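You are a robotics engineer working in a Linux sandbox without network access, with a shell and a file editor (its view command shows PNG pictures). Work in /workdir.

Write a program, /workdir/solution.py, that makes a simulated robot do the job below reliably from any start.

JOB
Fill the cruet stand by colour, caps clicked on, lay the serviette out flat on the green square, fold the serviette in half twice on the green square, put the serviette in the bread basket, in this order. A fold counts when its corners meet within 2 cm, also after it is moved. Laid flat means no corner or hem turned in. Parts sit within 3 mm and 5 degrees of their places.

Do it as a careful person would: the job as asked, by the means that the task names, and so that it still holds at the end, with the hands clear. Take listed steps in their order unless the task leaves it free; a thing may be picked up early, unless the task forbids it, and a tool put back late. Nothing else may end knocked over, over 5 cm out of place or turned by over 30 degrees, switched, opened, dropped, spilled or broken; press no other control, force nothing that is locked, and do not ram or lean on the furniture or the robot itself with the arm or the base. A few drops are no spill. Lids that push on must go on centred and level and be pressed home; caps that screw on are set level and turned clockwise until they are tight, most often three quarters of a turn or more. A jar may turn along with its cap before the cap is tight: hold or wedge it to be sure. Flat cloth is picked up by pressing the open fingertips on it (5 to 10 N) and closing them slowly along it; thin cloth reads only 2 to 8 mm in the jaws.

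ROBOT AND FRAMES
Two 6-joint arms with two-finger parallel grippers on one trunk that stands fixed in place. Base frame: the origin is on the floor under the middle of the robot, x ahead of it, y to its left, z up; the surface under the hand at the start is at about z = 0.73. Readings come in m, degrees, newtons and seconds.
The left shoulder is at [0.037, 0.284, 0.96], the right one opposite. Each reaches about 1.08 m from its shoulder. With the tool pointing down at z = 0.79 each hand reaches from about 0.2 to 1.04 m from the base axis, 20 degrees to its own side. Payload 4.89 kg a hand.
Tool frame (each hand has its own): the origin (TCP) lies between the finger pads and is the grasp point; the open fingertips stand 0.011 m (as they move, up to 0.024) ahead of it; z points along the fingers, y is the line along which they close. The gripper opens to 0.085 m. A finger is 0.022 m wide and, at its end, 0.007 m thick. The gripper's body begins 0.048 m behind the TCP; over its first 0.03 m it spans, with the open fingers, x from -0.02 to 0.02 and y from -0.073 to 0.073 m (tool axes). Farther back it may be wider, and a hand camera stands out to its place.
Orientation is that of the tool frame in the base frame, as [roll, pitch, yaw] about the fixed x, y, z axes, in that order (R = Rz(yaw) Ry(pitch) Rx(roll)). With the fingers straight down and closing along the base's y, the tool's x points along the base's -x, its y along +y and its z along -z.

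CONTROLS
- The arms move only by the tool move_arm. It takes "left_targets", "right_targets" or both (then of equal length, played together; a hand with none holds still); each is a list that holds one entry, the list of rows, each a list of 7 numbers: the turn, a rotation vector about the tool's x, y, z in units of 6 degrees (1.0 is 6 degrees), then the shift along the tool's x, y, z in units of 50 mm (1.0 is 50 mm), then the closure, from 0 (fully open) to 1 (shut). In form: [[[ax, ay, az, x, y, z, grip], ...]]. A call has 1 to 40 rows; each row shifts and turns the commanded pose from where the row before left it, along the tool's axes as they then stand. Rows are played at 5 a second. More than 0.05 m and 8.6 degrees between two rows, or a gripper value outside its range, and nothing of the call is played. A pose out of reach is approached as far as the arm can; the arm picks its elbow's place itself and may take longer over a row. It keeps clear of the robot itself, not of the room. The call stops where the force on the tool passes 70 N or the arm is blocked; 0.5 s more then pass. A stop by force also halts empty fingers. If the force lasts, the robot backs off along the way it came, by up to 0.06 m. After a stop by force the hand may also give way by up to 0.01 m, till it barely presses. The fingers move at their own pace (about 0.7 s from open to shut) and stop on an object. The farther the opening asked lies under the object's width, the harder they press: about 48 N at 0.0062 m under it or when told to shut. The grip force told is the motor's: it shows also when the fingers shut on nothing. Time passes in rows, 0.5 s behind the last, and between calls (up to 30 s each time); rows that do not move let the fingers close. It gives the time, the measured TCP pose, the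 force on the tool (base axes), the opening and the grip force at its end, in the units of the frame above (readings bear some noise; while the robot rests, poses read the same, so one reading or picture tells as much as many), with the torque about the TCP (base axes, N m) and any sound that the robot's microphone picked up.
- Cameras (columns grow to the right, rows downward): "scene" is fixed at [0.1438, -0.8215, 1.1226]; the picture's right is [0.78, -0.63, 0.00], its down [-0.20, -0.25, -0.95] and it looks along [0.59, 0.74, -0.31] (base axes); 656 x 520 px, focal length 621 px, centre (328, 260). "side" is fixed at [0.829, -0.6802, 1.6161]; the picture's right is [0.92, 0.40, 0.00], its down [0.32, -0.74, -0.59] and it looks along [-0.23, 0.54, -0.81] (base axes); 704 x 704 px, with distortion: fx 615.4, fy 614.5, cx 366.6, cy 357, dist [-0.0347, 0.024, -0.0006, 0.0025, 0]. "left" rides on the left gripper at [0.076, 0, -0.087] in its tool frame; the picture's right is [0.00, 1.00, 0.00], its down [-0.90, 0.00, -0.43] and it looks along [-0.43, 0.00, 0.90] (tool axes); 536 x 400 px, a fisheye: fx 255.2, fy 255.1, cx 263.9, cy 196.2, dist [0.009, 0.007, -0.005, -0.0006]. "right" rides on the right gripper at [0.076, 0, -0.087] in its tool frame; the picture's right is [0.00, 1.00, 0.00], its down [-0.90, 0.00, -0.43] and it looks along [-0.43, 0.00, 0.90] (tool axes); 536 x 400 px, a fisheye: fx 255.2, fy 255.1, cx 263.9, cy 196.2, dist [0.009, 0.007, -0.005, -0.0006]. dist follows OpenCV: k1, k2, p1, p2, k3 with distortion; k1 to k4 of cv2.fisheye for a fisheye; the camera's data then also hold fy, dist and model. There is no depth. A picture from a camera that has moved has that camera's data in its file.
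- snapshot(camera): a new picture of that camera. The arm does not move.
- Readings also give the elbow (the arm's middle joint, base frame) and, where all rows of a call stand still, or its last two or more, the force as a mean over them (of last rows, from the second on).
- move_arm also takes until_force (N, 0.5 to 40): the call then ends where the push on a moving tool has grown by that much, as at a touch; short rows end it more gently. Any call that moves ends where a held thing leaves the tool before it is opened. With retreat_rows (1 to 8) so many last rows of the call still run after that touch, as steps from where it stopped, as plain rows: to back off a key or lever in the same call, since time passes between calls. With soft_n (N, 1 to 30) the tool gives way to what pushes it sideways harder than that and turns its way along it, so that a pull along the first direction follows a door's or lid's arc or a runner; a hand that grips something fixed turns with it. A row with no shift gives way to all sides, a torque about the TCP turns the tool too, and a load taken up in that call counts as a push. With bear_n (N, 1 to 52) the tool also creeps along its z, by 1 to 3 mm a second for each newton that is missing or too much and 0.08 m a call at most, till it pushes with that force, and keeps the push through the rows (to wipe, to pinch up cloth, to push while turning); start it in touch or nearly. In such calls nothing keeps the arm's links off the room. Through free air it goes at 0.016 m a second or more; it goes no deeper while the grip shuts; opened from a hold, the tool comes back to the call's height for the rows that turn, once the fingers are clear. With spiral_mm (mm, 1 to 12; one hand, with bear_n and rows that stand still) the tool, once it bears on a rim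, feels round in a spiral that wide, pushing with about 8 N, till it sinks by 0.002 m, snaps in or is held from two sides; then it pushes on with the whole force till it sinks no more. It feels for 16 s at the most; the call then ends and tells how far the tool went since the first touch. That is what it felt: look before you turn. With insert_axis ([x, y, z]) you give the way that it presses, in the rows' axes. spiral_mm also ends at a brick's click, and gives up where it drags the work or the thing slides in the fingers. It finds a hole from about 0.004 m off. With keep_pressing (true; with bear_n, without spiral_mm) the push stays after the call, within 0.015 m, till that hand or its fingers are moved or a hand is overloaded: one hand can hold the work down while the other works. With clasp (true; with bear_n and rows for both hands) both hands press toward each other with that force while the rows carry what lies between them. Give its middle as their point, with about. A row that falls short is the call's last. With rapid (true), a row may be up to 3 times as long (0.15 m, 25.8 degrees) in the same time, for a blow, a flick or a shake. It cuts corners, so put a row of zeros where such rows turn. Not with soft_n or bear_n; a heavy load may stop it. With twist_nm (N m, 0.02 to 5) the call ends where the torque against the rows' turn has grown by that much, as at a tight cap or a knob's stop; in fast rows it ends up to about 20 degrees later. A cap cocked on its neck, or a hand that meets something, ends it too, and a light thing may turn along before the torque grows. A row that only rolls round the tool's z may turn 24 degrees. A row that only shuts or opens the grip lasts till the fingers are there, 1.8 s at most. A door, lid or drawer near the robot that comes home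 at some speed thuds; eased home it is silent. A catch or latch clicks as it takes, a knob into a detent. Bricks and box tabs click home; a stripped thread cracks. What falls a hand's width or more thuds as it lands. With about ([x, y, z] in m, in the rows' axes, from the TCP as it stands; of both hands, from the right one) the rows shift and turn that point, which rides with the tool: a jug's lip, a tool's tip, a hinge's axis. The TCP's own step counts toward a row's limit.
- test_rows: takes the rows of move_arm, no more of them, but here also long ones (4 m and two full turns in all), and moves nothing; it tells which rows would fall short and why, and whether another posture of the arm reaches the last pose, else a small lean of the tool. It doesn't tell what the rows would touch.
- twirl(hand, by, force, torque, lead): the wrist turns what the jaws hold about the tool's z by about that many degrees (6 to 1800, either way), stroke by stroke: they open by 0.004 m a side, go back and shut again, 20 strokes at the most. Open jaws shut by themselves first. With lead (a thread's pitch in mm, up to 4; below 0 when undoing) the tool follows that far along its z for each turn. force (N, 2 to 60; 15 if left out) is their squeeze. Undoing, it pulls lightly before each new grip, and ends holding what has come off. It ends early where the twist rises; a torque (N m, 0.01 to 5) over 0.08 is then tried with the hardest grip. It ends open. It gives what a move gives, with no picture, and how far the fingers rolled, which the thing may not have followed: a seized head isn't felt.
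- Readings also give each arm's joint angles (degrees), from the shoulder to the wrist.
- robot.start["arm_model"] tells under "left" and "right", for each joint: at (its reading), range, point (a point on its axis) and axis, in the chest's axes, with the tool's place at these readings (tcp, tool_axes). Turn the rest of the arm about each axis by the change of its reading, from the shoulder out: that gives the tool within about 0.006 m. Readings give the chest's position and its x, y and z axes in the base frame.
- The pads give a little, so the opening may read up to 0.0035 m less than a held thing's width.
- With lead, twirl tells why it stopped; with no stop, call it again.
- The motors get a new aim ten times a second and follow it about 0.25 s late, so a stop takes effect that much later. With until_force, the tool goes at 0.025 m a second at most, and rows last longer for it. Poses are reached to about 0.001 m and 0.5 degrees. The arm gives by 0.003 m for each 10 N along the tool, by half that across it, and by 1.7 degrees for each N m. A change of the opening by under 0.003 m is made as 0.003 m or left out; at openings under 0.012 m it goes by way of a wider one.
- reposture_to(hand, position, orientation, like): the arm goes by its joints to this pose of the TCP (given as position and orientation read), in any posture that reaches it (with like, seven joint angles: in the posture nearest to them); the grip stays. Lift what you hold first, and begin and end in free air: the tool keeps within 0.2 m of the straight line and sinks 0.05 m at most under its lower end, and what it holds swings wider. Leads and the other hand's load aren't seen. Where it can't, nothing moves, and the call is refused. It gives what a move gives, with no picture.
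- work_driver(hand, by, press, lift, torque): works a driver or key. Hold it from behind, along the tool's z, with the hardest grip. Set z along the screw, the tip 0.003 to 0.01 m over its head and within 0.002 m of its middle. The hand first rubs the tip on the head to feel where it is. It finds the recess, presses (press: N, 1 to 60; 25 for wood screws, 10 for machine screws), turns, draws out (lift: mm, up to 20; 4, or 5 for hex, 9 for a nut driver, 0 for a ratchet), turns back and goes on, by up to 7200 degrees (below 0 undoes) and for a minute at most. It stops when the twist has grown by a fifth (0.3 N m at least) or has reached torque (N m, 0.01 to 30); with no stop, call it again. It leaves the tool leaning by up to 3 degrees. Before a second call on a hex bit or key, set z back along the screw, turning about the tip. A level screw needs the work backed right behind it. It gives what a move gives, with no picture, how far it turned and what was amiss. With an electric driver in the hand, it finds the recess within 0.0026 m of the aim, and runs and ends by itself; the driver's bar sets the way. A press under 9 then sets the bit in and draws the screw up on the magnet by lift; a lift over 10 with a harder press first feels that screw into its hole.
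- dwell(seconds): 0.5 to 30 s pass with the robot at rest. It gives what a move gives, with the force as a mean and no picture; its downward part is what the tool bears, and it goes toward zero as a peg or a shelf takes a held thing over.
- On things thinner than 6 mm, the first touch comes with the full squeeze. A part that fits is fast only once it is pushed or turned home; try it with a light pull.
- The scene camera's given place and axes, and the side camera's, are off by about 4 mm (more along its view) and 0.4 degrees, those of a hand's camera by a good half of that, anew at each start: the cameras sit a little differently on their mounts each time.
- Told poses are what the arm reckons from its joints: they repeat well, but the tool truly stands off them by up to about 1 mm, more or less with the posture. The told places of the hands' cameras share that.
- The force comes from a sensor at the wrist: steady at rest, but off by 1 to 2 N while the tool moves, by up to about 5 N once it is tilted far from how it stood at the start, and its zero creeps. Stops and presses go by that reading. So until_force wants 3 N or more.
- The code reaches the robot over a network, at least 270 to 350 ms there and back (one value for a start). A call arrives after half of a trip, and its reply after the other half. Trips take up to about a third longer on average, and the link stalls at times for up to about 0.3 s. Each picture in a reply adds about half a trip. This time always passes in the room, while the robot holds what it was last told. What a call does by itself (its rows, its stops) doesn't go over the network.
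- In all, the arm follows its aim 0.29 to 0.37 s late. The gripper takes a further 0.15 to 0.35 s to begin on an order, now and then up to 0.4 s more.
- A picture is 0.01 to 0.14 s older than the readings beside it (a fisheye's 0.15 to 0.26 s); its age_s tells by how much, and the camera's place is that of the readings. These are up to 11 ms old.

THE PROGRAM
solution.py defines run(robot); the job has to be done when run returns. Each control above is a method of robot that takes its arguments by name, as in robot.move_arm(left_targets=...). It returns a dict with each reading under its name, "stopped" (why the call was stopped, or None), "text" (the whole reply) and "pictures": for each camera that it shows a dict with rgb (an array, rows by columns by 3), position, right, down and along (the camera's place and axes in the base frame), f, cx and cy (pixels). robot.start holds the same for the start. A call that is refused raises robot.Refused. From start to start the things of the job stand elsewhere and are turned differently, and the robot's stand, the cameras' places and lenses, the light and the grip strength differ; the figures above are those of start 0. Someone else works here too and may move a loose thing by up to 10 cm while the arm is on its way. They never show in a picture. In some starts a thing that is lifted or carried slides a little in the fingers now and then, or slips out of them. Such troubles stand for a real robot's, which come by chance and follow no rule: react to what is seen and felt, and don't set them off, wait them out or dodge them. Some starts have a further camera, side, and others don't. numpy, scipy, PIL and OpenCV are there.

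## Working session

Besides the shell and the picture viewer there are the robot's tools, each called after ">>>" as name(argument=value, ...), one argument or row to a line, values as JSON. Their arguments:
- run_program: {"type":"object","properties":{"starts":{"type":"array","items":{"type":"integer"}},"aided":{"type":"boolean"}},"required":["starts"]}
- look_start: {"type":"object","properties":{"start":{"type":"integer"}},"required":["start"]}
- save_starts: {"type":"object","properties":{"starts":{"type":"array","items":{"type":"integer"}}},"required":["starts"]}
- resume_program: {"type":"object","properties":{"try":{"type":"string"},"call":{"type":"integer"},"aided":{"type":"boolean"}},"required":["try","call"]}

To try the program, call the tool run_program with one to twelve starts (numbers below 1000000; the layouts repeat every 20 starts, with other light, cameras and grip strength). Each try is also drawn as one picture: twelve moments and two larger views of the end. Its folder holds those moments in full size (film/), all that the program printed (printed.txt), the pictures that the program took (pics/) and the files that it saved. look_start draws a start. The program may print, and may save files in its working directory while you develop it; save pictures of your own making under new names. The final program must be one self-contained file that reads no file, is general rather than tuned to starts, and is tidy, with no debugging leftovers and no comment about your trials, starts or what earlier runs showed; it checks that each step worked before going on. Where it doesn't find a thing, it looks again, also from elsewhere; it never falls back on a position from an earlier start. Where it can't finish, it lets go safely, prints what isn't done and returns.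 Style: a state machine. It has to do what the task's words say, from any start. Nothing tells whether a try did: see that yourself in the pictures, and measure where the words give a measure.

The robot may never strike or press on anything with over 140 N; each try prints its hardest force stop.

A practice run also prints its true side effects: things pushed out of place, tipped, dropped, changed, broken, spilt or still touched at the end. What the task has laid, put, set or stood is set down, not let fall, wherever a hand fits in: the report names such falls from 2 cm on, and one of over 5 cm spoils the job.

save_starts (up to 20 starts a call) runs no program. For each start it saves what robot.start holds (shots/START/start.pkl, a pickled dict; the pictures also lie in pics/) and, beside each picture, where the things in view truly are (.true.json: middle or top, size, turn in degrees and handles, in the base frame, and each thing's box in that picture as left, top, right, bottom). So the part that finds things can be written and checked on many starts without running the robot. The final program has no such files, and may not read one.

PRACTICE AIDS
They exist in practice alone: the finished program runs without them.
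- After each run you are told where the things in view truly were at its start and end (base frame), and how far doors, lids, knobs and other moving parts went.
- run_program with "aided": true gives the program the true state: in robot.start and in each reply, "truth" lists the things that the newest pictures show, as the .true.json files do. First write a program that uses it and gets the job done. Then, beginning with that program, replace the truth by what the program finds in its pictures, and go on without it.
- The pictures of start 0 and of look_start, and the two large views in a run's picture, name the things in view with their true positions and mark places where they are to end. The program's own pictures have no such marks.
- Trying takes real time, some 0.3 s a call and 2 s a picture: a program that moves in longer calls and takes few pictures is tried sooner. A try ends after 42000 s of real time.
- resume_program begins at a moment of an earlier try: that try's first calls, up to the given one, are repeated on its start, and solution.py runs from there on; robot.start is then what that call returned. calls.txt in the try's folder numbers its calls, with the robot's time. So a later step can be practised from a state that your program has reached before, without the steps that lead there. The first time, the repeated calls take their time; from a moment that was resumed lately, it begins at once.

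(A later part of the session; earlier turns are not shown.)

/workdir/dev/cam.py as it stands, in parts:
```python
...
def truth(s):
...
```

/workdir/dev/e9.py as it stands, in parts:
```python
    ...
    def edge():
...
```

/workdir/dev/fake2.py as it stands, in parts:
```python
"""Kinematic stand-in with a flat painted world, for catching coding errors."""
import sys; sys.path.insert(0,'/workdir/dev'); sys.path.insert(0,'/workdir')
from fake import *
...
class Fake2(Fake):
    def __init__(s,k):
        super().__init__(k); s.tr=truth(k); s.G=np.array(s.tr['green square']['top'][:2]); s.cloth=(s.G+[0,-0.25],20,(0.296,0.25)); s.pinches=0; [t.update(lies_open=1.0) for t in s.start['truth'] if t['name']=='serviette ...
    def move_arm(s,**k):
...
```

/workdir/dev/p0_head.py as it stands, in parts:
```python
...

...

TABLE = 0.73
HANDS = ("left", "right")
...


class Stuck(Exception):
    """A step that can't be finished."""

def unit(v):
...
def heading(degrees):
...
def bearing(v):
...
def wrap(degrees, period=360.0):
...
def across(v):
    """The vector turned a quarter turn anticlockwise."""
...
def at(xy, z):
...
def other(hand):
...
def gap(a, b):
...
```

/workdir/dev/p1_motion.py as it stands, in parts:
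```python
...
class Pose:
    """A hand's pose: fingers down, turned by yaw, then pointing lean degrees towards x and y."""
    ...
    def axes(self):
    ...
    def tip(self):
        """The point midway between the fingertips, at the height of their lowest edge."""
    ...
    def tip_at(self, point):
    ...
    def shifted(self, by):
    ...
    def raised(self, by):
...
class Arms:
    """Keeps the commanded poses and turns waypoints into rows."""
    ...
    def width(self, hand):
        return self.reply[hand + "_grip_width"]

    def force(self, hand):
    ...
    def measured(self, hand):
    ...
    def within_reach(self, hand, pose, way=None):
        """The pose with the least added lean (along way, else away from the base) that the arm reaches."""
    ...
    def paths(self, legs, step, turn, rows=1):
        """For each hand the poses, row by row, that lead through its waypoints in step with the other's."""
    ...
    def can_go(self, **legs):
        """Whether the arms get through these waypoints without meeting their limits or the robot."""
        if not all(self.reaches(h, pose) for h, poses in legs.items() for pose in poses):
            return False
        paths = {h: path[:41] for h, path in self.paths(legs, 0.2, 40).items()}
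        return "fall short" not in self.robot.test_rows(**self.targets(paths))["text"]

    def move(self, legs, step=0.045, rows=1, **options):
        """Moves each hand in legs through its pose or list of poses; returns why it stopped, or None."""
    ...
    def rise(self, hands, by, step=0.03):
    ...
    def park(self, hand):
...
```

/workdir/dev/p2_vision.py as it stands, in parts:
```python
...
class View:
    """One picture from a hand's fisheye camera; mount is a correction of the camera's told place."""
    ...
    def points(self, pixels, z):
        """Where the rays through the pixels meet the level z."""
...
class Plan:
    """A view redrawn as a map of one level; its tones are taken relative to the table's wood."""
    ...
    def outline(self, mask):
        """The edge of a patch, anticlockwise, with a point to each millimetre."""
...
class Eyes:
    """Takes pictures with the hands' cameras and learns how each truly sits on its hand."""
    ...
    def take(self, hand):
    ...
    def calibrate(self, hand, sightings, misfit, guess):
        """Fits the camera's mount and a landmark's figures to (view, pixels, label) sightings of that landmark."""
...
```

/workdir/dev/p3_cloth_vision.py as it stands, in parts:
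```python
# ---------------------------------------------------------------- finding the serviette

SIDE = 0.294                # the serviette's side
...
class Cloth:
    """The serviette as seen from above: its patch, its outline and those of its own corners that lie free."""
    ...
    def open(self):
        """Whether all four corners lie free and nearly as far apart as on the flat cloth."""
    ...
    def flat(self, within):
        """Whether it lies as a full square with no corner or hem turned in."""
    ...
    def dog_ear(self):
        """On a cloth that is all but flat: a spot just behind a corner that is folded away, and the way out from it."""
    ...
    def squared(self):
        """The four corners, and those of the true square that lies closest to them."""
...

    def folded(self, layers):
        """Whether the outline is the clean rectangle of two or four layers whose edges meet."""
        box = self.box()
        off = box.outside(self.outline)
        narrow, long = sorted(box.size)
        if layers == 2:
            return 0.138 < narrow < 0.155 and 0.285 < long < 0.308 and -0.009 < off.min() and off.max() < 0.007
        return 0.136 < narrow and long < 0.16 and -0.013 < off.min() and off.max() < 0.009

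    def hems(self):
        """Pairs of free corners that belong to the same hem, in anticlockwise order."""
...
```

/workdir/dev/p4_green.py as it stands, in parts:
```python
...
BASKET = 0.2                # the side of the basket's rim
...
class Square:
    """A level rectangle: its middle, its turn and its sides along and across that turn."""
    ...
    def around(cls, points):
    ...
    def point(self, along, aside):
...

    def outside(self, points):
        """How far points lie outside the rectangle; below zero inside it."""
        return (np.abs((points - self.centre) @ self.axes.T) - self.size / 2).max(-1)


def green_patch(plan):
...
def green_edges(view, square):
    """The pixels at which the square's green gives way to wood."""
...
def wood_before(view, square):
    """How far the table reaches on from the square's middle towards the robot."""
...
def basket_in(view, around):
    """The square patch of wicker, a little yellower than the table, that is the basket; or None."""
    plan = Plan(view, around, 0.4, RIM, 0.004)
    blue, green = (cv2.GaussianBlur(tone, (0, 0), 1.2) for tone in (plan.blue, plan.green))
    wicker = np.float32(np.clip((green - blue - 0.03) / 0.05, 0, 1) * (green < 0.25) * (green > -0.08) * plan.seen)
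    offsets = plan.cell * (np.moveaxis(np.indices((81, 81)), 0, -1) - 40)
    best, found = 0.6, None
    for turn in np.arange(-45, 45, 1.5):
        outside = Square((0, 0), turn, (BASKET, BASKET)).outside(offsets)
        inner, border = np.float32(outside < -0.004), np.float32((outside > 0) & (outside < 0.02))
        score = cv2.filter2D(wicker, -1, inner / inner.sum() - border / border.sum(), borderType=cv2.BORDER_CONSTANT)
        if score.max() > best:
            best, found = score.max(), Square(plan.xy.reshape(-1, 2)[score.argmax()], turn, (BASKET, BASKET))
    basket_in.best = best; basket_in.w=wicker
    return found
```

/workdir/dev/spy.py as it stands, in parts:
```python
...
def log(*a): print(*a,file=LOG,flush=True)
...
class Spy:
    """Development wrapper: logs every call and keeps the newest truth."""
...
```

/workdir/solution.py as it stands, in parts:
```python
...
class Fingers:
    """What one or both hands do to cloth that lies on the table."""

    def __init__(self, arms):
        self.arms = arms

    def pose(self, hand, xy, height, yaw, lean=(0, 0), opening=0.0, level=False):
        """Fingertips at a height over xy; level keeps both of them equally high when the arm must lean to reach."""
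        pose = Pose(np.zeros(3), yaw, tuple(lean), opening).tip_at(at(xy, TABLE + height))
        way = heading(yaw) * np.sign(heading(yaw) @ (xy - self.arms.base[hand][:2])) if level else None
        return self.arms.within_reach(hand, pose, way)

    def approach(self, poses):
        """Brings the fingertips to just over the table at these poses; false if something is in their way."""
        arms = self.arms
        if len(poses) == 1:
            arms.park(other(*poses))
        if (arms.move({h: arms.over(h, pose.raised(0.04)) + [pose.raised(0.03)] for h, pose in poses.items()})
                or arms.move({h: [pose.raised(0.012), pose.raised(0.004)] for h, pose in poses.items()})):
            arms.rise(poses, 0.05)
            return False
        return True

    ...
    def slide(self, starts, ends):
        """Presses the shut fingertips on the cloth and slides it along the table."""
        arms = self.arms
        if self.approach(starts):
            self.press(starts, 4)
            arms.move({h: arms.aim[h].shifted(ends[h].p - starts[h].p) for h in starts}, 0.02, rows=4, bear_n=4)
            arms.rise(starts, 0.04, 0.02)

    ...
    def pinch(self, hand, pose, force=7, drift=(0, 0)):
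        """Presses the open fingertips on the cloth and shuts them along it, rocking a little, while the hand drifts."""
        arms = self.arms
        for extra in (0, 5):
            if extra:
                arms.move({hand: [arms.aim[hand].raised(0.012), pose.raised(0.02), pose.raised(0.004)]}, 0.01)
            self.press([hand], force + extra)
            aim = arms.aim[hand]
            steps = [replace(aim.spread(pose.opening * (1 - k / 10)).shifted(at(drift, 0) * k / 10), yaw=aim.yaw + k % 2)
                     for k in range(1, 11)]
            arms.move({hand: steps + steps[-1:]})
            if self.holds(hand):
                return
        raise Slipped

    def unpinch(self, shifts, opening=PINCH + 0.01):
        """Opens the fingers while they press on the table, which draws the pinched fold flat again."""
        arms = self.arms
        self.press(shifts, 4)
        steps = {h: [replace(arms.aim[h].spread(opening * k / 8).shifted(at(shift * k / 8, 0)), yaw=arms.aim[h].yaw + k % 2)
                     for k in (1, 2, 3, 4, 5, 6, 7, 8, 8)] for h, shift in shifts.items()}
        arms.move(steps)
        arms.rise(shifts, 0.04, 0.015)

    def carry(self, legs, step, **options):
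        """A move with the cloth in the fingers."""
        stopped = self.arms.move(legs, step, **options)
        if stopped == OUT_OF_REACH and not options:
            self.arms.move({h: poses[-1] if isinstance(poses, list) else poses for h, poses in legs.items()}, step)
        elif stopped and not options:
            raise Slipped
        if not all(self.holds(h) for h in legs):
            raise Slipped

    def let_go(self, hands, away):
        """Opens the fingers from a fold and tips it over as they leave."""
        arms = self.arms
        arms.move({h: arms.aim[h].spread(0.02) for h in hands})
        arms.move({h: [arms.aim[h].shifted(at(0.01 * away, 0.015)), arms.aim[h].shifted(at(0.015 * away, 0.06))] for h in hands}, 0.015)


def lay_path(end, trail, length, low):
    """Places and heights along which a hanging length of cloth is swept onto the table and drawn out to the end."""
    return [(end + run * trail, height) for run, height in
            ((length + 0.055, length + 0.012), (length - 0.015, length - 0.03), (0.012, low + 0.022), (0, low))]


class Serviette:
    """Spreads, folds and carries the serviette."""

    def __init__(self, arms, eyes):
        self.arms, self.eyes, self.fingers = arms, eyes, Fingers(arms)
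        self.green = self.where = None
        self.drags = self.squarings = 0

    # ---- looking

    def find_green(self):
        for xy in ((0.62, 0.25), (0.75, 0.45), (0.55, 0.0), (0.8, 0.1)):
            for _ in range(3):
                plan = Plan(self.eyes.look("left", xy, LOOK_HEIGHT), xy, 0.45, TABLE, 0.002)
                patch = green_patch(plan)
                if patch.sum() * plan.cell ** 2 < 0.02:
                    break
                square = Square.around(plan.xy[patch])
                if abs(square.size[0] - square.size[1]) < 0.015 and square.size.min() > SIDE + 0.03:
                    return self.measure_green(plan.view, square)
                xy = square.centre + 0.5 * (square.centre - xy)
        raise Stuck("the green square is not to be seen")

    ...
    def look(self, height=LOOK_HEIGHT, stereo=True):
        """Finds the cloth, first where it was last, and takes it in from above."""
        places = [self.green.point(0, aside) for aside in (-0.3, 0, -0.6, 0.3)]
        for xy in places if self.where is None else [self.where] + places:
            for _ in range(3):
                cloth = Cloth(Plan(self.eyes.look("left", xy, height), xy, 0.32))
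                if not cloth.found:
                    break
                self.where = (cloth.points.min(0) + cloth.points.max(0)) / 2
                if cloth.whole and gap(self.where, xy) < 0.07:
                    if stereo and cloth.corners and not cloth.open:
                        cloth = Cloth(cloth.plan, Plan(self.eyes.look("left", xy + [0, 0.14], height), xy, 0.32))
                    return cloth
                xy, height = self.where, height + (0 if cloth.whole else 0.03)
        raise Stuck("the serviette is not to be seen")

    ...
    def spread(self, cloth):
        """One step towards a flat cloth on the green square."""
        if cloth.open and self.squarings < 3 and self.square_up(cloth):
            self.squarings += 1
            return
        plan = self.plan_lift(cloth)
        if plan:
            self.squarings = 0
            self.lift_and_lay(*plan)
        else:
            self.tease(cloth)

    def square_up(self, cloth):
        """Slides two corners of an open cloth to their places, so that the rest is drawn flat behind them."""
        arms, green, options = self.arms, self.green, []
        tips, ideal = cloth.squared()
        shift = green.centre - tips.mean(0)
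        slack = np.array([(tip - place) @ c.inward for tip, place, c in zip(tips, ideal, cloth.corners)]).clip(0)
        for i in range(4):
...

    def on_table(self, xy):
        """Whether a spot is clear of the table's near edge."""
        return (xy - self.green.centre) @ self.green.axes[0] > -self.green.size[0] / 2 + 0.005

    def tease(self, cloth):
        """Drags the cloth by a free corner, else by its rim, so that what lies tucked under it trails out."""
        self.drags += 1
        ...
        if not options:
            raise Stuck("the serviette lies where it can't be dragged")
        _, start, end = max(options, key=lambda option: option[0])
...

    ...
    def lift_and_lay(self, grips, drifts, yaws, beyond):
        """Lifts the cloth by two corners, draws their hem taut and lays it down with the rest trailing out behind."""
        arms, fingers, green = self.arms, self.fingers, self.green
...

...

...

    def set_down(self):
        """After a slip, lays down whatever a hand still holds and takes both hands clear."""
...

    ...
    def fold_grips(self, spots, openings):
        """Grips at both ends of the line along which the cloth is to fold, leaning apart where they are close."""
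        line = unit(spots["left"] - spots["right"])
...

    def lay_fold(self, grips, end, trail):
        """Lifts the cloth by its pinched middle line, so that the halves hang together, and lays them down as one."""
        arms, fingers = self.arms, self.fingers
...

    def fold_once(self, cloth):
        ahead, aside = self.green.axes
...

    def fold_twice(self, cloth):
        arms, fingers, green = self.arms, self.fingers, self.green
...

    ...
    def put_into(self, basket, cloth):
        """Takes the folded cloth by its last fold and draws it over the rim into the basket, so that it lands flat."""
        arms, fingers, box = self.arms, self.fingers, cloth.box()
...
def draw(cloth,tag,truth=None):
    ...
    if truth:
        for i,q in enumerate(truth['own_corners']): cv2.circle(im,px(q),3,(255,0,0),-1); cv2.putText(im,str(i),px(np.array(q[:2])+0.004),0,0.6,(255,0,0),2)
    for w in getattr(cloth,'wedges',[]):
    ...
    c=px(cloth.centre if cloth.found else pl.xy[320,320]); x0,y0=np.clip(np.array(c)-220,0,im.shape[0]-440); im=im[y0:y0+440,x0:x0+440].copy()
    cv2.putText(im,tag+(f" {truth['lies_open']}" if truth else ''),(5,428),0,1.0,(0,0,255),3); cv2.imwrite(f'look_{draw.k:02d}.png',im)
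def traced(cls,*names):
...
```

View /tmp/a.png

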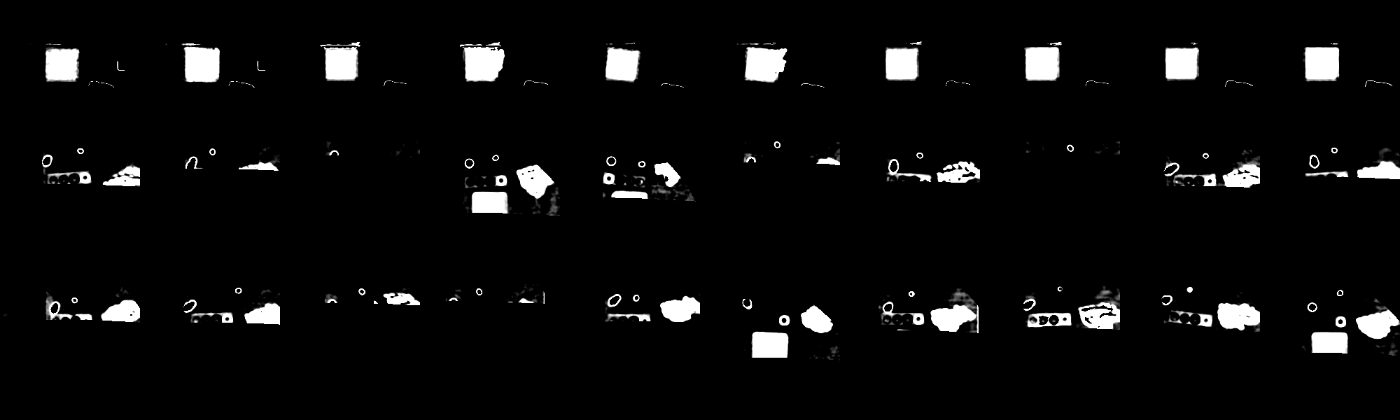

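```bash
cd /workdir/dev; python3 - <<'EOF'
s=open('p4_green.py').read()
s=s.replace("* (green < 0.25) * (green > -0.08) * plan.seen)","* (green - blue < 0.24) * (np.abs(green) < 0.1) * plan.seen)").replace("    basket_in.best = best; basket_in.w=wicker\n","")
open('p4_green.py','w').write(s)
EOF
cat > p7_cloth.py <<'EOF'
# ---------------------------------------------------------------- handling the serviette

PINCH = 0.04                # the opening from which a corner or hem is pinched up
FOLD_PINCH = 0.046          # the same for a fold line
WIDE_PINCH = 0.054          # and for two loose layers
ONE_LAYER = 0.0015          # the jaws read at least this much on a pinched-up layer
TWO_LAYERS = 0.0022
CORNER_GRIP = 0.036         # from a corner's tip to where it is pinched
CORNER_PRESS = 0.024        # and to where a fingertip slides it
FOLD_LEADS = (0.007, 0.005)     # the half that lands underneath is taken this much longer, as it bends round farther
LOOK_HEIGHT = 0.44
SIGN = {"left": 1, "right": -1}


class Slipped(Exception):
    """The cloth isn't in the fingers as it should be."""


class Fingers:
    """What one or both hands do to cloth that lies on the table."""

    def __init__(self, arms):
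        self.arms = arms

    def pose(self, hand, xy, height, yaw, lean=(0, 0), opening=0.0, level=False):
        """Fingertips at a height over xy; level keeps both of them equally high when the arm must lean to reach."""
        pose = Pose(np.zeros(3), yaw, tuple(lean), opening).tip_at(at(xy, TABLE + height))
        way = heading(yaw) * np.sign(heading(yaw) @ (xy - self.arms.base[hand][:2])) if level else None
        return self.arms.within_reach(hand, pose, way)

    def track(self, hand, spots, yaws):
        """Poses of the shut fingertips on the table, all with the lean that the farthest of them needs."""
        lean = max((self.pose(hand, xy, 0, 0).lean for xy in spots), key=np.linalg.norm)
        return [self.pose(hand, xy, 0, yaw, lean) for xy, yaw in zip(spots, np.broadcast_to(yaws, len(spots)))]

    def approach(self, poses):
        """Brings the fingertips to just over the table at these poses; false if something is in their way."""
        arms = self.arms
        if len(poses) == 1:
            arms.park(other(*poses))
        if (arms.move({h: arms.over(h, pose.raised(0.04)) + [pose.raised(0.03)] for h, pose in poses.items()})
                or arms.move({h: [pose.raised(0.012), pose.raised(0.004)] for h, pose in poses.items()})):
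            arms.rise(poses, 0.05)
            return False
        return True

    def press(self, hands, force):
        for _ in range(3):
            self.arms.move({h: self.arms.aim[h] for h in hands}, rows=4, bear_n=force)
            if all(self.arms.force(h)[2] > 0.4 * force for h in hands):
                break

    def slide(self, tracks, step=0.02):
        """Presses the shut fingertips on the cloth and slides it along the table."""
        arms = self.arms
        if self.approach({h: track[0] for h, track in tracks.items()}):
            self.press(tracks, 6)
            legs = {h: [pose.raised(arms.aim[h].p[2] - track[0].p[2]) for pose in track[1:]] for h, track in tracks.items()}
            arms.move(legs, step, bear_n=6)
            arms.rise(tracks, 0.04, 0.02)

    def holds(self, hand):
        return self.arms.aim[hand].opening < 0.001 and 0.0005 < self.arms.width(hand) < 0.02

    def pinch(self, hand, pose, force=9, drift=(0, 0), least=ONE_LAYER):
        """Presses the open fingertips on the cloth and shuts them along it, rocking a little, while the hand drifts."""
        arms = self.arms
        self.press([hand], force)
        aim = arms.aim[hand]
        steps = [replace(aim.spread(pose.opening * (1 - k / 10)).shifted(at(drift, 0) * k / 10), yaw=aim.yaw + k % 2)
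                 for k in range(1, 11)]
        if arms.move({hand: steps + steps[-1:]}) or arms.width(hand) < least:
            raise Slipped

    def unpinch(self, shifts):
        """Opens the fingers while they press on the table, which draws the pinched fold flat again."""
        arms = self.arms
        self.press(shifts, 4)
        steps = {h: [replace(arms.aim[h].spread(WIDE_PINCH * k / 8).shifted(at(shift, 0) * k / 8), yaw=arms.aim[h].yaw + k % 2)
                     for k in (1, 2, 3, 4, 5, 6, 7, 8, 8)] for h, shift in shifts.items()}
        arms.move(steps)
        arms.rise(shifts, 0.04, 0.015)

    def carry(self, legs, step, **options):
        """A move with the cloth in the fingers."""
        stopped = self.arms.move(legs, step, **options)
        if (stopped and not options) or not all(self.holds(h) for h in legs):
            raise Slipped

    def let_go(self, hands, away):
        """Opens the fingers from a fold and tips it over as they leave."""
        arms = self.arms
        arms.move({h: arms.aim[h].spread(0.02) for h in hands})
        arms.move({h: [arms.aim[h].shifted(at(run * away, rise)) for run, rise in ((0.012, 0.006), (0.03, 0.018), (0.035, 0.06))]
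                   for h in hands}, 0.015)


def lay_path(end, trail, length, low):
    """Places and heights along which a hanging length of cloth is swept onto the table and drawn out to the end."""
    return [(end + run * trail, height) for run, height in
            ((length + 0.055, length + 0.012), (length - 0.015, length - 0.03), (0.012, low + 0.022), (0, low))]


def yaws_for(turn):
    """The first and last yaw of a hand that turns by so much and ends with its fingers closing along x."""
    last = 90 if turn > 0 else -90
    return last - turn, last


class Serviette:
    """Spreads, folds and carries the serviette."""

    def __init__(self, arms, eyes):
        self.arms, self.eyes, self.fingers = arms, eyes, Fingers(arms)
        self.green = self.table_edge = self.basket = self.where = None
        self.steps = []
        self.skew = 0.0

    # ---- looking

    def find_green(self):
        for xy in ((0.62, 0.25), (0.75, 0.45), (0.55, 0.0), (0.8, 0.1)):
            for _ in range(3):
                plan = Plan(self.eyes.look("left", xy, LOOK_HEIGHT), xy, 0.45, TABLE, 0.002)
                patch = green_patch(plan)
                if patch.sum() * plan.cell ** 2 < 0.02:
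                    break
                square = Square.around(plan.xy[patch])
                if abs(square.size[0] - square.size[1]) < 0.015 and square.size.min() > SIDE + 0.03:
                    return self.measure_green(plan.view, square)
                xy = square.centre + 0.5 * (square.centre - xy)
        raise Stuck("the green square is not to be seen")

    def measure_green(self, first, square):
        views = [first] + [self.eyes.look("left", square.centre, height, yaw)
                           for height, yaw in ((LOOK_HEIGHT, 90), (0.33, 0), (LOOK_HEIGHT, -90))]
        sightings = [(view, green_edges(view, square), None) for view in views]
        shape = lambda x: Square(x[:2], np.degrees(x[2]), (x[3], x[3]))
        misfit = lambda x, view, pixels, _: shape(x).outside(view.points(pixels, TABLE))
        self.green = shape(self.eyes.calibrate("left", [s for s in sightings if len(s[1]) > 8], misfit,
                                               [*square.centre, np.radians(square.turn), square.size.mean()]))
        self.table_edge = -wood_before(View(views[1].picture, self.eyes.mount["left"]), self.green)

    def find_basket(self):
        places = [self.green.point(*place) for place in ((0.15, -0.65), (0.05, -0.4), (0, -0.8), (0.3, -0.55))]
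        for xy in places if self.basket is None else [self.basket.centre] + places:
            for _ in range(3):
                basket = basket_in(self.eyes.look("right", xy, 0.36), xy)
                if basket is None:
                    break
                if gap(basket.centre, xy) < 0.04:
                    self.basket = basket
                    return
                xy = basket.centre
        raise Stuck("the basket is not to be seen")

    def hand_for(self, xy):
        return "left" if self.green.local(xy)[1] > -0.42 else "right"

    def look(self, height=LOOK_HEIGHT):
        """Finds the cloth, first where it was last, and takes it in from above."""
        places = [self.green.point(*place) for place in ((0, -0.3), (0, 0), (0.1, -0.6), (0, 0.3), (0.25, -0.2))]
        for xy in places if self.where is None else [self.where] + places:
            for _ in range(4):
                cloth = Cloth(Plan(self.eyes.look(self.hand_for(xy), xy, height), xy, 0.32))
                if not cloth.found:
                    break
                self.where = (cloth.points.min(0) + cloth.points.max(0)) / 2
                if cloth.whole and gap(self.where, xy) < 0.07:
                    return cloth
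                xy, height = self.where, height + (0 if cloth.whole else 0.04)
        raise Stuck("the serviette is not to be seen")

    def look_again(self, cloth):
        """Adds a picture from farther left, which shows whether the corners lie on the table."""
        second = self.eyes.look("left", self.where + [0, 0.14], LOOK_HEIGHT)
        return Cloth(cloth.plan, Plan(second, self.where, 0.32))

    def on_green(self, cloth):
        return self.green.outside(cloth.outline).max() < -0.003

    def in_basket(self, cloth):
        return self.basket is not None and self.basket.outside(cloth.outline).max() < 0.005

    def on_table(self, xy, margin=0.04):
        """Whether a spot is clear of the table's near edge."""
        return self.green.local(xy)[0] > self.table_edge + margin

    # ---- spreading

    def streak(self, step):
        """How many times in a row this step was the last one taken."""
        return len(list(itertools.takewhile(step.__eq__, reversed(self.steps))))

    def spread(self, cloth):
        """One step towards a flat cloth on the green square."""
        if cloth.open and self.streak("square up") < 3 and self.square_up(cloth):
            return
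        ear = cloth.dog_ear() if self.streak("lift") else None
        peels = self.steps.count("peel") - 2 * self.steps.count("shake out")
        if ear and peels < 2:
            return self.peel(*ear)
        badly_folded = self.streak("fold") and cloth.area < 0.6 * SIDE ** 2
        if ear or badly_folded or self.streak("tease") > 7 or self.hand_for(self.where) == "right":
            return self.shake_out(cloth)
        if len(cloth.corners) > 1 and not cloth.open:
            cloth = self.look_again(cloth)
        plan = self.plan_lift(cloth)
        return self.lift_and_lay(*plan) if plan else self.tease(cloth)

    def square_up(self, cloth):
        """Slides two corners of an open cloth to their places, so that the rest is drawn flat behind them."""
        arms, green, options = self.arms, self.green, []
        tips, ideal = cloth.squared()
        shift = green.centre - tips.mean(0)
        slack = np.array([(tip - place) @ c.inward for tip, place, c in zip(tips, ideal, cloth.corners)]).clip(0)
        for i in range(4):
            pair = [i, (i + 1) % 4]
            out = heading(green.turn + 90 * round((bearing(tips[pair].mean(0) - tips.mean(0)) - green.turn) / 90))
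            need, sideways = shift @ out, shift @ across(out)
            most = max(need, 0.025)
            middle = green.centre + out * np.clip(0.025 - need, 0, 0.028) - across(out) * (sideways - np.clip(sideways, -most, most))
            starts = [tips[k] + CORNER_PRESS * cloth.corners[k].inward for k in pair]
            ends = [middle + (SIDE / 2 + 0.002 - CORNER_PRESS / np.sqrt(2)) * (out + side * across(out)) for side in (-1, 1)]
            options.append((need + 2 * slack[pair].sum(), middle, starts, ends))
        for _, middle, starts, ends in sorted(options, key=lambda option: -option[0])[:2]:
            order = np.argsort([-(start @ [0.5, 1]) for start in starts])
            tracks = {h: self.fingers.track(h, [starts[k], ends[k]], bearing(starts[k] - arms.base[h][:2]))
                      for h, k in zip(HANDS, order)}
            if all(map(self.on_table, starts)) and arms.can_go(**{h: arms.over(h, t[0]) + t[1:] for h, t in tracks.items()}):
                self.steps.append("square up")
                self.fingers.slide(tracks, 0.012)
                self.where = middle
                return True
        return False

    def tease(self, cloth):
        """Drags the cloth by a free corner, else by its rim, so that what lies tucked under it trails out."""
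        self.steps.append("tease")
        green, count, options = self.green, self.streak("tease"), []
        by_rim = count % 3 == 1
        core = cloth.core(0.014)
        nearest = cloth.outline[np.argmin(cloth.outline @ green.axes[0])]
        room = Square(green.point(0.02, -0.03), green.turn, (0.32, 0.48))
        for way in map(heading, range(0, 360, 15)):
            grips = [(c.tip + CORNER_PRESS * c.inward, -(c.ahead, c.behind)[k] @ way + 0.3 * ((count + k) % 2))
                     for c in cloth.corners if -c.inward @ way > 0.2 for k in (0, 1)]
            if not grips or by_rim:
                grips = [(core[np.argmax(core @ way)], -2.0 if cloth.corners and not by_rim else 0.0)]
            for start, merit in grips:
                runs = [run for run in np.arange(0.04, 0.25, 0.01) if room.outside(start + run * way) < 0
                        and (way @ green.axes[0] >= 0 or self.on_table(nearest + run * way))]
                if runs and self.on_table(start, 0.015):
                    end = start + max(runs) * way
                    options.append((merit + 5 * max(runs) - gap(end, green.point(0.05, 0)), start, end))
        if not options:
            raise Stuck("the serviette lies where it can't be dragged")
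        _, start, end = max(options, key=lambda option: option[0])
        self.fingers.slide({"left": self.fingers.track("left", [start, end], wrap(bearing(end - start) + 90, 180))})
        self.where = self.where + 0.8 * (end - start)

    def peel(self, spot, out):
        """Draws a corner that is folded under out over the table's edge and back, which strips it open."""
        self.steps.append("peel")
        green = self.green
        turn = wrap(green.turn + 180 - bearing(out))
        shares = np.linspace(0, 1, 2 + int(abs(turn) / 25))
        pivot, radius = green.point(0.01, 0), 0.19
        arc = [pivot + radius * heading(bearing(out) + share * turn) for share in shares[1:]]
        first, last = yaws_for(turn)
        spots = [spot] + arc + [green.point(self.table_edge + run, 0) for run in (0.008, 0.02, 0.032, 0.044, 0.06)]
        self.fingers.slide({"left": self.fingers.track("left", spots, list(first + shares * turn) + 5 * [last])})
        self.where = green.centre

    def shake_out(self, cloth):
        """Lifts the cloth by one spot of its rim, so that its folds fall open."""
        self.steps.append("shake out")
        box, core, hand = cloth.box(), cloth.core(0.02), self.hand_for(self.where)
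        out = box.axes[np.argmin(box.size)]
        out = out * np.sign(out.sum())
        spot, floor = box.centre + out * box.size.min() / 2, 0.0
        if self.basket is not None and self.basket.outside(core).min() < -0.04:
            spot, floor = self.basket.centre, 0.006
        spot = core[np.argmin(np.linalg.norm(core - spot, axis=1))]
        first, last = yaws_for(wrap(90 - bearing(out)))
        grip = self.fingers.pose(hand, spot, floor, first, opening=PINCH, level=True)
        if self.fingers.approach({hand: grip}):
            self.fingers.pinch(hand, grip)
            self.sweep(hand, last)

    def sweep(self, hand, yaw):
        """Lays what hangs from one hand out along the table."""
        arms, fingers, aside = self.arms, self.fingers, self.green.axes[1]
        end, aim = self.green.point(0.02, 0.15 if hand == "left" else -0.05), arms.aim[hand]
        up = arms.within_reach(hand, aim.raised(max(TABLE + 0.34 - aim.tip[2], 0)))
        fingers.carry({hand: [up] + [fingers.pose(hand, xy, height, yaw) for xy, height in lay_path(end, -aside, 0.33, 0.003)]}, 0.035)
        fingers.unpinch({hand: (0, 0)})
        self.where = end - 0.17 * aside

    def plan_lift(self, cloth):
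        """The best way for both hands to take two corners of one hem and lay the cloth down again, or None."""
        arms, plans = self.arms, []
        for a, b in cloth.hems():
            for corners, beyond in (({"left": a, "right": b}, 1), ({"left": b, "right": a}, -1)):
                turn = wrap(bearing(corners["left"].tip - corners["right"].tip) - 90)
                if -105 < turn < 75 and all(self.on_table(c.tip + CORNER_GRIP * c.inward, 0.03) for c in (a, b)):
                    merit = min(a.match, b.match) + 0.15 * beyond - abs(turn) / 500 - 20 * max(a.height, b.height)
                    plans.append((merit, corners, beyond, turn))
        for _, corners, beyond, turn in sorted(plans, key=lambda plan: -plan[0]):
            crowd = np.clip((0.26 - gap(corners["left"].tip, corners["right"].tip)) * 170, 0, 24)
            grips, drifts, yaws = {}, {}, {}
            for hand, corner in corners.items():
                spot, yaw = corner.tip + CORNER_GRIP * corner.inward, -SIGN[hand] * (90 - 45 * beyond)
                start = yaw + turn + wrap(bearing(corner.inward) - yaw - turn)
                azimuth = bearing(spot - arms.base[hand][:2])
                flip = 0 if abs(start - azimuth) < 145 else -180 * np.sign(start - azimuth)
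                grips[hand] = self.fingers.pose(hand, spot, 0, start + flip, crowd * corner.inward, PINCH, True)
                drifts[hand] = -SIGN[hand] * beyond * across(corner.inward) * PINCH / 2
                yaws[hand] = yaw + flip
            for aside in (0, -0.07, -0.14, -0.21):
                lay = Lay(self.fingers, self.green, self.green.point(0.02 * beyond, aside), beyond, yaws)
                lift, down = lay.lift(grips), lay.down(SIDE - 0.04)
                if arms.can_go(**{h: arms.over(h, grips[h])[1:] + lift[h] + down[h] for h in HANDS}):
                    return grips, drifts, lay
        return None

    def lift_and_lay(self, grips, drifts, lay):
        """Lifts the cloth by two corners, draws their hem taut and lays it down with the rest trailing out behind."""
        self.steps.append("lift")
        arms, fingers = self.arms, self.fingers
        if not fingers.approach(grips):
            return
        for hand in HANDS:
            fingers.pinch(hand, grips[hand], drift=drifts[hand])
        fingers.carry(lay.lift({h: arms.aim[h] for h in HANDS}), 0.035)
        fingers.carry(lay.top(SIDE - 0.02), 0.005, until_force=3)
        fingers.carry(lay.down(gap(arms.measured("left").tip, arms.measured("right").tip) - 0.005), 0.03)
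        fingers.unpinch({h: 0.025 * unit(SIGN[h] * self.green.axes[1] - lay.trail) for h in HANDS})
        self.where = lay.centre

    def set_down(self):
        """After a slip, lays down whatever the hands still hold and takes them clear."""
        arms, fingers = self.arms, self.fingers
        shut = [h for h in HANDS if arms.aim[h].opening < 0.001]
        low = [h for h in shut if arms.measured(h).tip[2] < TABLE + 0.02]
        keepers = [h for h in shut if h not in low and fingers.holds(h)][:1]
        if low:
            fingers.unpinch({h: (0, 0) for h in low})
        for hand in HANDS:
            if hand not in keepers:
                arms.move({hand: arms.aim[hand].spread(PINCH).raised(0.03)})
                if keepers:
                    arms.park(hand)
        for hand in keepers:
            try:
                self.sweep(hand, float(np.clip(arms.aim[hand].yaw, -90, 90)))
            except Slipped:
                arms.move({hand: arms.aim[hand].spread(PINCH)})

    # ---- folding

    def fold_grips(self, spots, openings):
        """Grips at both ends of the line along which the cloth is to fold, leaning apart where they are close."""
        line = unit(spots["left"] - spots["right"])
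        crowd = np.clip((0.2 - gap(*spots.values())) * 200, 0, 20)
        yaws = {h: wrap(bearing(line), 90) - 90 * SIGN[h] * (abs(line[1]) > abs(line[0])) for h in HANDS}
        return {h: self.fingers.pose(h, spots[h], 0, yaws[h], -SIGN[h] * crowd * line, openings[h], True) for h in HANDS}

    def lay_fold(self, grips, end, trail, low):
        """Lifts the cloth by its pinched middle line, so that the halves hang together, and lays them down as one."""
        arms, fingers = self.arms, self.fingers
        line = grips["left"].tip[:2] - grips["right"].tip[:2]
        level, turn = across(trail) * np.sign(across(trail) @ line), wrap(bearing(line) - self.green.turn, 90)
        crowd = np.clip((0.2 - np.linalg.norm(line)) * 200, 0, 20)
        length = SIDE / 2 - FOLD_PINCH / 2
        legs = {h: [arms.aim[h].raised(0.02), arms.within_reach(h, arms.aim[h].raised(length + 0.028))] +
                [fingers.pose(h, xy + SIGN[h] * level * np.linalg.norm(line) / 2, height, grips[h].yaw - turn, -SIGN[h] * crowd * level)
                 for xy, height in lay_path(end, trail, length, low)] for h in HANDS}
        fingers.carry(legs, 0.022)
        fingers.let_go(HANDS, -trail)
        self.where = end + trail * SIDE / 5

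    def fold_once(self, cloth):
        """Folds the flat cloth so that its loose hems end on the left."""
        self.steps.append("fold")
        ahead, aside = self.green.axes
        tips = np.array([c.tip for c in cloth.corners])
        middles = (tips + np.roll(tips, 1, 0)) / 2
        far, near, left, right = (middles[np.argmax(middles @ way)] for way in (ahead, -ahead, aside, -aside))
        line = unit(far - near)
        self.skew = (right - left) @ line
        lead = FOLD_LEADS[0] * across(line)
        grips = self.fold_grips({"left": far - 0.02 * line + lead, "right": near + 0.02 * line + lead}, dict.fromkeys(HANDS, FOLD_PINCH))
        if self.fingers.approach(grips):
            for hand in HANDS:
                self.fingers.pinch(hand, grips[hand], 8 + self.steps.count("fold") % 3)
            self.lay_fold(grips, self.green.point(0, -0.135), aside, 0.008)

    def fold_twice(self, cloth):
        """Folds the half so that its corners end far left; the inner layer lags on the side that the fingers gather from."""
        self.steps.append("fold")
        fingers, green = self.fingers, self.green
        middle, along = cloth.side(green.axes[1])
        middle, down = middle + FOLD_LEADS[1] * along, -across(along)
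        spots = {"left": middle + 0.026 * down, "right": middle + (cloth.box().size.min() - 0.022) * down}
        grips = self.fold_grips(spots, {"left": WIDE_PINCH, "right": FOLD_PINCH})
        drift = -along * FOLD_PINCH / 2 * self.drift_share()
        if fingers.approach(grips):
            fingers.pinch("left", grips["left"], 12, drift, TWO_LAYERS)
            fingers.pinch("right", grips["right"], 8, drift)
            self.lay_fold(grips, green.point(-0.09, green.local(cloth.centre)[1]), green.axes[0], 0.012)

    def drift_share(self):
        return np.clip((0.005 - self.skew) / 0.0075, 0, 0.8)

    # ---- into the basket

    def put_into_basket(self, cloth):
        """Takes the folded cloth by its last fold and draws it over the rim into the basket, so that it lands flat."""
        self.steps.append("fold")
        arms, fingers, box = self.arms, self.fingers, cloth.box()
        spot = box.point(FOLD_PINCH / 2 - 0.012 - box.size[0] / 2, 0.012)
        grip = fingers.pose("right", spot, 0, box.turn + 90, opening=FOLD_PINCH, level=True)
        if not fingers.approach({"right": grip}):
            return
        fingers.pinch("right", grip, 6, box.axes[0] * FOLD_PINCH / 2)
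        over = lambda out, height: fingers.pose("right", self.basket.point(0, BASKET / 2 + out), height, self.basket.turn)
        aim = arms.aim["right"]
        self.where = self.green.point(0, -0.3)
        fingers.carry({"right": [aim.raised(0.05), arms.within_reach("right", aim.raised(0.19)), over(0.14, 0.19)]}, 0.03)
        self.basket = basket_in(self.eyes.take("right"), self.basket.centre) or self.basket
        self.where = self.basket.centre
        fingers.carry({"right": [over(out, height) for out, height in
                                 ((0.06, 0.155), (0.04, 0.15), (-0.03, 0.12), (-0.08, 0.06), (-0.125, 0.025), (-0.15, 0.01))]}, 0.018)
        arms.move({"right": arms.aim["right"].spread(0.02)})
        arms.move({"right": [arms.aim["right"].shifted(at(-0.012 * self.basket.axes[1], rise)) for rise in (0.015, 0.07)]}, 0.015)


class Lay:
    """The way of two hands that hold one hem; the cloth is to end beyond them (1) or between them and the robot (-1)."""

    def __init__(self, fingers, green, centre, beyond, yaws):
        self.fingers, self.green, self.centre, self.yaws = fingers, green, centre, yaws
        self.trail = beyond * green.axes[0]
        self.path = lay_path(centre - self.trail * (SIDE / 2 - 0.035), self.trail, SIDE - 0.025, 0.003)

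    def pair(self, xy, height, apart):
        aside, crowd = self.green.axes[1], np.clip((0.21 - apart) * 200, 0, 22)
        return {h: self.fingers.pose(h, xy + SIGN[h] * aside * apart / 2, height, self.green.turn + self.yaws[h],
                                     -SIGN[h] * crowd * aside, level=height < 0.03) for h in HANDS}

    def top(self, apart):
        return self.pair(self.path[1][0], SIDE + 0.06, apart)

    def lift(self, grips):
        top = self.top(min(gap(grips["left"].tip, grips["right"].tip) - 0.005, 0.205))
        return {h: [grips[h].raised(0.02), self.fingers.arms.within_reach(h, grips[h].raised(0.26)), top[h]] for h in HANDS}

    def down(self, apart):
        stages = [self.pair(xy, height, apart) for xy, height in self.path]
        return {h: [stage[h] for stage in stages] for h in HANDS}


EOF
cat > p8_job.py <<'EOF'
# ---------------------------------------------------------------- the job

MOST_CLOTH_STEPS = 60


class Job:
    """The state machine: each state does one thing and returns the next state, or None at the end."""

    def __init__(self, robot):
        self.arms = Arms(robot)
        self.eyes = Eyes(self.arms)
        self.serviette = Serviette(self.arms, self.eyes)
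        self.cloth = None
        self.layers = 0         # 1 once the cloth lay flat on the green square, then 2 and 4

    def survey(self):
        self.serviette.find_green()
        return self.check_cloth

    def check_cloth(self):
        """Looks at the cloth and picks the step that it is ready for."""
        serviette = self.serviette
        cloth = self.cloth = serviette.look(LOOK_HEIGHT if self.layers == 0 else 0.36)
        placed = serviette.on_green(cloth)
        if self.layers == 4 and cloth.folded(4) and serviette.in_basket(cloth):
            return None
        if len(serviette.steps) > MOST_CLOTH_STEPS:
            raise Stuck("the serviette didn't come right")
        if self.layers >= 2 and cloth.folded(4) and placed:
            self.layers = 4
            return self.put_in_basket
        if self.layers in (1, 2) and cloth.folded(2) and placed:
            self.layers = 2
            return self.fold_twice
        if cloth.flat(0.008 + 0.0005 * min(serviette.steps.count("square up"), 8)) and placed:
            self.layers = 1
            return self.fold_once
        self.layers = 0
        return self.spread

    def handle(self, step):
        try:
            step(self.cloth)
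        except Slipped:
            self.serviette.set_down()
        return self.check_cloth

    def spread(self):
        return self.handle(self.serviette.spread)

    def fold_once(self):
        return self.handle(self.serviette.fold_once)

    def fold_twice(self):
        return self.handle(self.serviette.fold_twice)

    def put_in_basket(self):
        self.serviette.find_basket()
        return self.handle(self.serviette.put_into_basket)


EOF
python3 - <<'EOF'
s=open('p4_green.py').read()
s=s.replace('''    def outside(self, points):
        """How far points lie outside the rectangle; below zero inside it."""
        return (np.abs((points - self.centre) @ self.axes.T) - self.size / 2).max(-1)''','''    def local(self, points):
        return (points - self.centre) @ self.axes.T

    def outside(self, points):
        """How far points lie outside the rectangle; below zero inside it."""
        return (np.abs(self.local(points)) - self.size / 2).max(-1)''')
open('p4_green.py','w').write(s)
s=open('p3_cloth_vision.py').read()
s=s.replace('''    def folded(self, layers):''','''    def core(self, depth):
        """The places on the cloth that lie at least so far inside its outline."""
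        inside = ndimage.distance_transform_edt(self.mask) * self.plan.cell
        return self.plan.xy[inside >= min(depth, inside.max())]

    def side(self, out):
        """The middle of the long side that faces this way, and its direction, a quarter turn clockwise from that."""
        box = self.box()
        out = max((heading(box.turn + 90 * quarter) for quarter in range(4)), key=lambda way: way @ out)
        along, aside = (self.outline - box.centre) @ -across(out), (self.outline - box.centre) @ out
        hem = (aside > 0) & (np.abs(along) < 0.42 * SIDE)
        slope, offset = np.polyfit(along[hem], aside[hem], 1)
        way = unit(slope * out - across(out))
        ends = (self.outline[(aside > offset - 0.04) & (aside < offset - 0.012)] - box.centre - offset * out) @ way
        return box.centre + offset * out + way * (np.median(ends[ends > 0]) + np.median(ends[ends < 0])) / 2, way

    def folded(self, layers):''')
open('p3_cloth_vision.py','w').write(s)
s=open('p1_motion.py').read()
s=s.replace('''        paths = {h: path[:41] for h, path in self.paths(legs, 0.2, 40).items()}''','''        paths = {h: path[:41] for h, path in self.paths(legs, 0.15, 40).items()}''')
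open('p1_motion.py','w').write(s)
EOF
cat > mk.sh <<'EOF'
#!/bin/bash
cd /workdir; cat dev/p0_head.py dev/p1_motion.py dev/p2_vision.py dev/p3_cloth_vision.py dev/p4_green.py dev/p7_cloth.py dev/p8_job.py dev/spy.py dev/lab4.py "$@" > solution.py
EOF
cat > lab4.py <<'EOF'
def draw(cloth,tag,truth=None):
    draw.k=getattr(draw,'k',0)+1; pl=cloth.plan
    im=np.clip(pl.rgb,0,255).astype(np.uint8)[:,:,::-1].copy(); px=lambda q:tuple(map(int,((np.asarray(q)[:2]-pl.origin)/pl.cell)[::-1].round()))
    if truth:
        for i,q in enumerate(truth['own_corners']): cv2.circle(im,px(q),3,(255,0,0),-1); cv2.putText(im,str(i),px(np.array(q[:2])+0.004),0,0.6,(255,0,0),2)
    for w in getattr(cloth,'wedges',[]):
        ok=any(w is c for c in cloth.corners)
        if ok: cv2.circle(im,px(w.tip),9,(0,0,0),2)
        elif w.match>0.55: cv2.circle(im,px(w.tip),9,(0,0,255),2)
    c=px(cloth.centre if cloth.found else pl.xy[320,320]); x0,y0=np.clip(np.array(c)-220,0,im.shape[0]-440); im=im[y0:y0+440,x0:x0+440].copy()
    cv2.putText(im,tag+(f" {truth['lies_open']}" if truth else ''),(5,428),0,1.3,(0,0,255),4); cv2.imwrite(f'look_{draw.k:02d}.png',im)
TAG=['heap']
def traced(cls,*names):
    for name in names:
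        def wrap_(f,name=name):
            def g(s,*a,**k):
                log('DO',name); TAG[0]={'fold_once':'half','fold_twice':'quarter','put_into_basket':'basket'}.get(name,name[:6]); return f(s,*a,**k)
            return g
        setattr(cls,name,wrap_(getattr(cls,name)))
traced(Serviette,'square_up','tease','lift_and_lay','set_down','fold_once','fold_twice','put_into_basket','peel','shake_out')
_look=Serviette.look
def look_(s,*a,**k):
    cl=_look(s,*a,**k); t=s.arms.robot.truth.get('serviette'); draw(cl,TAG[0],t); b=cl.box(); o=b.outside(cl.outline)
    log('LOOK',draw.k,TAG[0],'A%.4f'%cl.area,len(cl.corners),len(list(cl.hems())),'open',cl.open,'flat',cl.flat(0.008),'f2',cl.folded(2),'f4',cl.folded(4),'box',b.size.round(3),round(o.min(),3),round(o.max(),3),'pic',s.arms.robot.n)
    if t:
        C=np.array(t['own_corners']); log('TRUE',t['lies_open'],t['top_z'],t['own_corners'],'sides',[round(gap(C[i],C[i-1]),3) for i in range(4)],'diags',round(gap(C[0],C[2]),3),round(gap(C[1],C[3]),3))
    return cl
Serviette.look=look_
_pinch=Fingers.pinch
def pinch_(s,hand,*a,**k):
    try: _pinch(s,hand,*a,**k)
    finally: log('P',hand,s.arms.width(hand),corners(s.arms.robot))
Fingers.pinch=pinch_
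def corners(r): return str((np.array(r.truth['serviette']['own_corners'])*1e3).round().astype(int).tolist()).replace(' ','') if 'serviette' in r.truth else ''
EOF
cat > e10.py <<'EOF'
def run(robot):
    r=Spy(robot); job=Job(r); S=job.serviette; rng=np.random.default_rng(int(robot.start['pictures']['left']['rgb'].sum()))
    def share():
        f=Serviette.drift_share(S) if rng.random()<0.6 else 0.0; log('DRIFT',round(S.skew,4),round(f,2)); return f
    S.drift_share=share
    state=job.survey(); log('GREEN',S.green.centre,S.green.turn,S.green.size,S.table_edge,job.eyes.mount['left'].round(4)); redo=1
    while state and time.time()-r.t0<5200:
        if state==job.put_in_basket and redo and time.time()-r.t0<2600: redo=0; job.layers=0; state=job.spread
        state=state()
    print(''.join(s[0] if s!='shake out' else 'H' for s in S.steps),'done' if state is None else job.layers,round(time.time()-r.t0))
EOF
cd ..; dev/mk.sh dev/e10.py; cat > dev/t_fold.py <<'EOF'
import sys; sys.path.insert(0,'/workdir/dev')
from fake2 import *
import os; os.makedirs('/tmp/w',exist_ok=True); os.chdir('/tmp/w')
class F(Fake2):
    def move_arm(s,**k):
        c=s.cloth; r=super().move_arm(**k); s.cloth=c
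        for h in('left','right'): r[h+'_grip_width']=max(r[h+'_grip_width'],0.0025)
        return r
    def test_rows(s,**k):
        for v in k.values():
            R=np.array(v[0]); assert len(R)<=40; L=np.linalg.norm(R[:,3:6],axis=1).sum()*0.05; T=np.linalg.norm(R[:,:3],axis=1).sum()*6; assert L<4 and T<720,(L,T); s.most=max(getattr(s,'most',(0,)),(len(R),round(L,1),round(T)))
        return super().test_rows(**k)
for k in map(int,sys.argv[1:]):
    f=F(k); r=S.Spy(f); job=S.Job(r); V=job.serviette; arms=job.arms; V.green=S.Square(f.G,0,(0.38,0.38)); V.table_edge=-0.226
    f.cloth=(f.G,2,(0.294,0.294)); V.where=f.G; cl=V.look(); print(k,f.G,cl.open,cl.flat(0.008),V.on_green(cl),round(cl.area,4),end=' ')
    for t in (2,40):
        f.cloth=(f.G+[0.02,0],t,(0.294,0.294)); cl=V.look(); p=V.plan_lift(cl); print(p and (p[2].centre-f.G).round(2),end=' '); p and V.lift_and_lay(*p)
    f.cloth=(f.G,2,(0.294,0.294)); cl=V.look(); V.square_up(cl); V.tease(cl)
    for c in cl.corners: V.peel(c.tip+0.04*c.inward,-c.inward)
    V.fold_once(cl); f.cloth=(f.G+[0,-0.08],1,(0.3,0.15)); cl=V.look(0.36); print(cl.folded(2),[np.round(x,3) for x in cl.side(np.array([0,1.]))],end=' ')
    V.fold_twice(cl); f.cloth=(f.G+[-0.04,-0.08],1,(0.15,0.15)); cl=V.look(0.36); V.spread(cl)
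    B=f.tr['basket']; V.basket=S.Square(B['top'][:2],S.wrap(B['yaw'],90),(0.2,0.2)); V.put_into_basket(cl); f.cloth=(V.basket.centre,1,(0.15,0.15)); cl=V.look(0.36); V.spread(cl); V.set_down()
    print(r.n,f.most,V.steps[-3:])
EOF
python3 dev/t_fold.py 0 1 2 3 4 5 6 7
```

```text
0 [0.7  0.35] True True True 0.0868 [ 0.02 -0.07] [ 0.02 -0.07] True [array([0.699, 0.345]), array([1.   , 0.017])] 127 (18, np.float64(1.7), 142) ['shake out', 'fold', 'shake out']
1 [0.7 0.3] True True True 0.0868 [ 0.02 -0.07] [ 0.02 -0.07] True [array([0.699, 0.295]), array([1.   , 0.017])] 127 (17, np.float64(1.7), 131) ['shake out', 'fold', 'shake out']
2 [0.7  0.15] True True True 0.0868 [0.02 0.  ] [0.02 0.  ] True [array([0.699, 0.145]), array([1.   , 0.017])] 125 (17, np.float64(1.6), 115) ['shake out', 'fold', 'shake out']
3 [0.6 0.3] True True True 0.0868 [0.02 0.  ] [0.02 0.  ] True [array([0.599, 0.295]), array([1.   , 0.016])] 125 (17, np.float64(1.7), 115) ['shake out', 'fold', 'shake out']
4 [0.6 0.3] True True True 0.0868 [0.02 0.  ] [0.02 0.  ] True [array([0.599, 0.295]), array([1.   , 0.017])] 125 (17, np.float64(1.7), 115) ['shake out', 'fold', 'shake out']
5 [0.7  0.25] True True True 0.0868 [0.02 0.  ] [0.02 0.  ] True [array([0.699, 0.245]), array([1.   , 0.017])] 125 (17, np.float64(1.7), 134) ['shake out', 'fold', 'shake out']
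6 [0.6  0.25] True True True 0.0868 [0.02 0.  ] [0.02 0.  ] True [array([0.599, 0.245]), array([1.   , 0.017])] 125 (17, np.float64(1.6), 102) ['shake out', 'fold', 'shake out']
7 [0.7  0.25] True True True 0.0868 [0.02 0.  ] [0.02 0.  ] True [array([0.699, 0.245]), array([1.   , 0.017])] 125 (17, np.float64(1.7), 134) ['shake out', 'fold', 'shake out']
```

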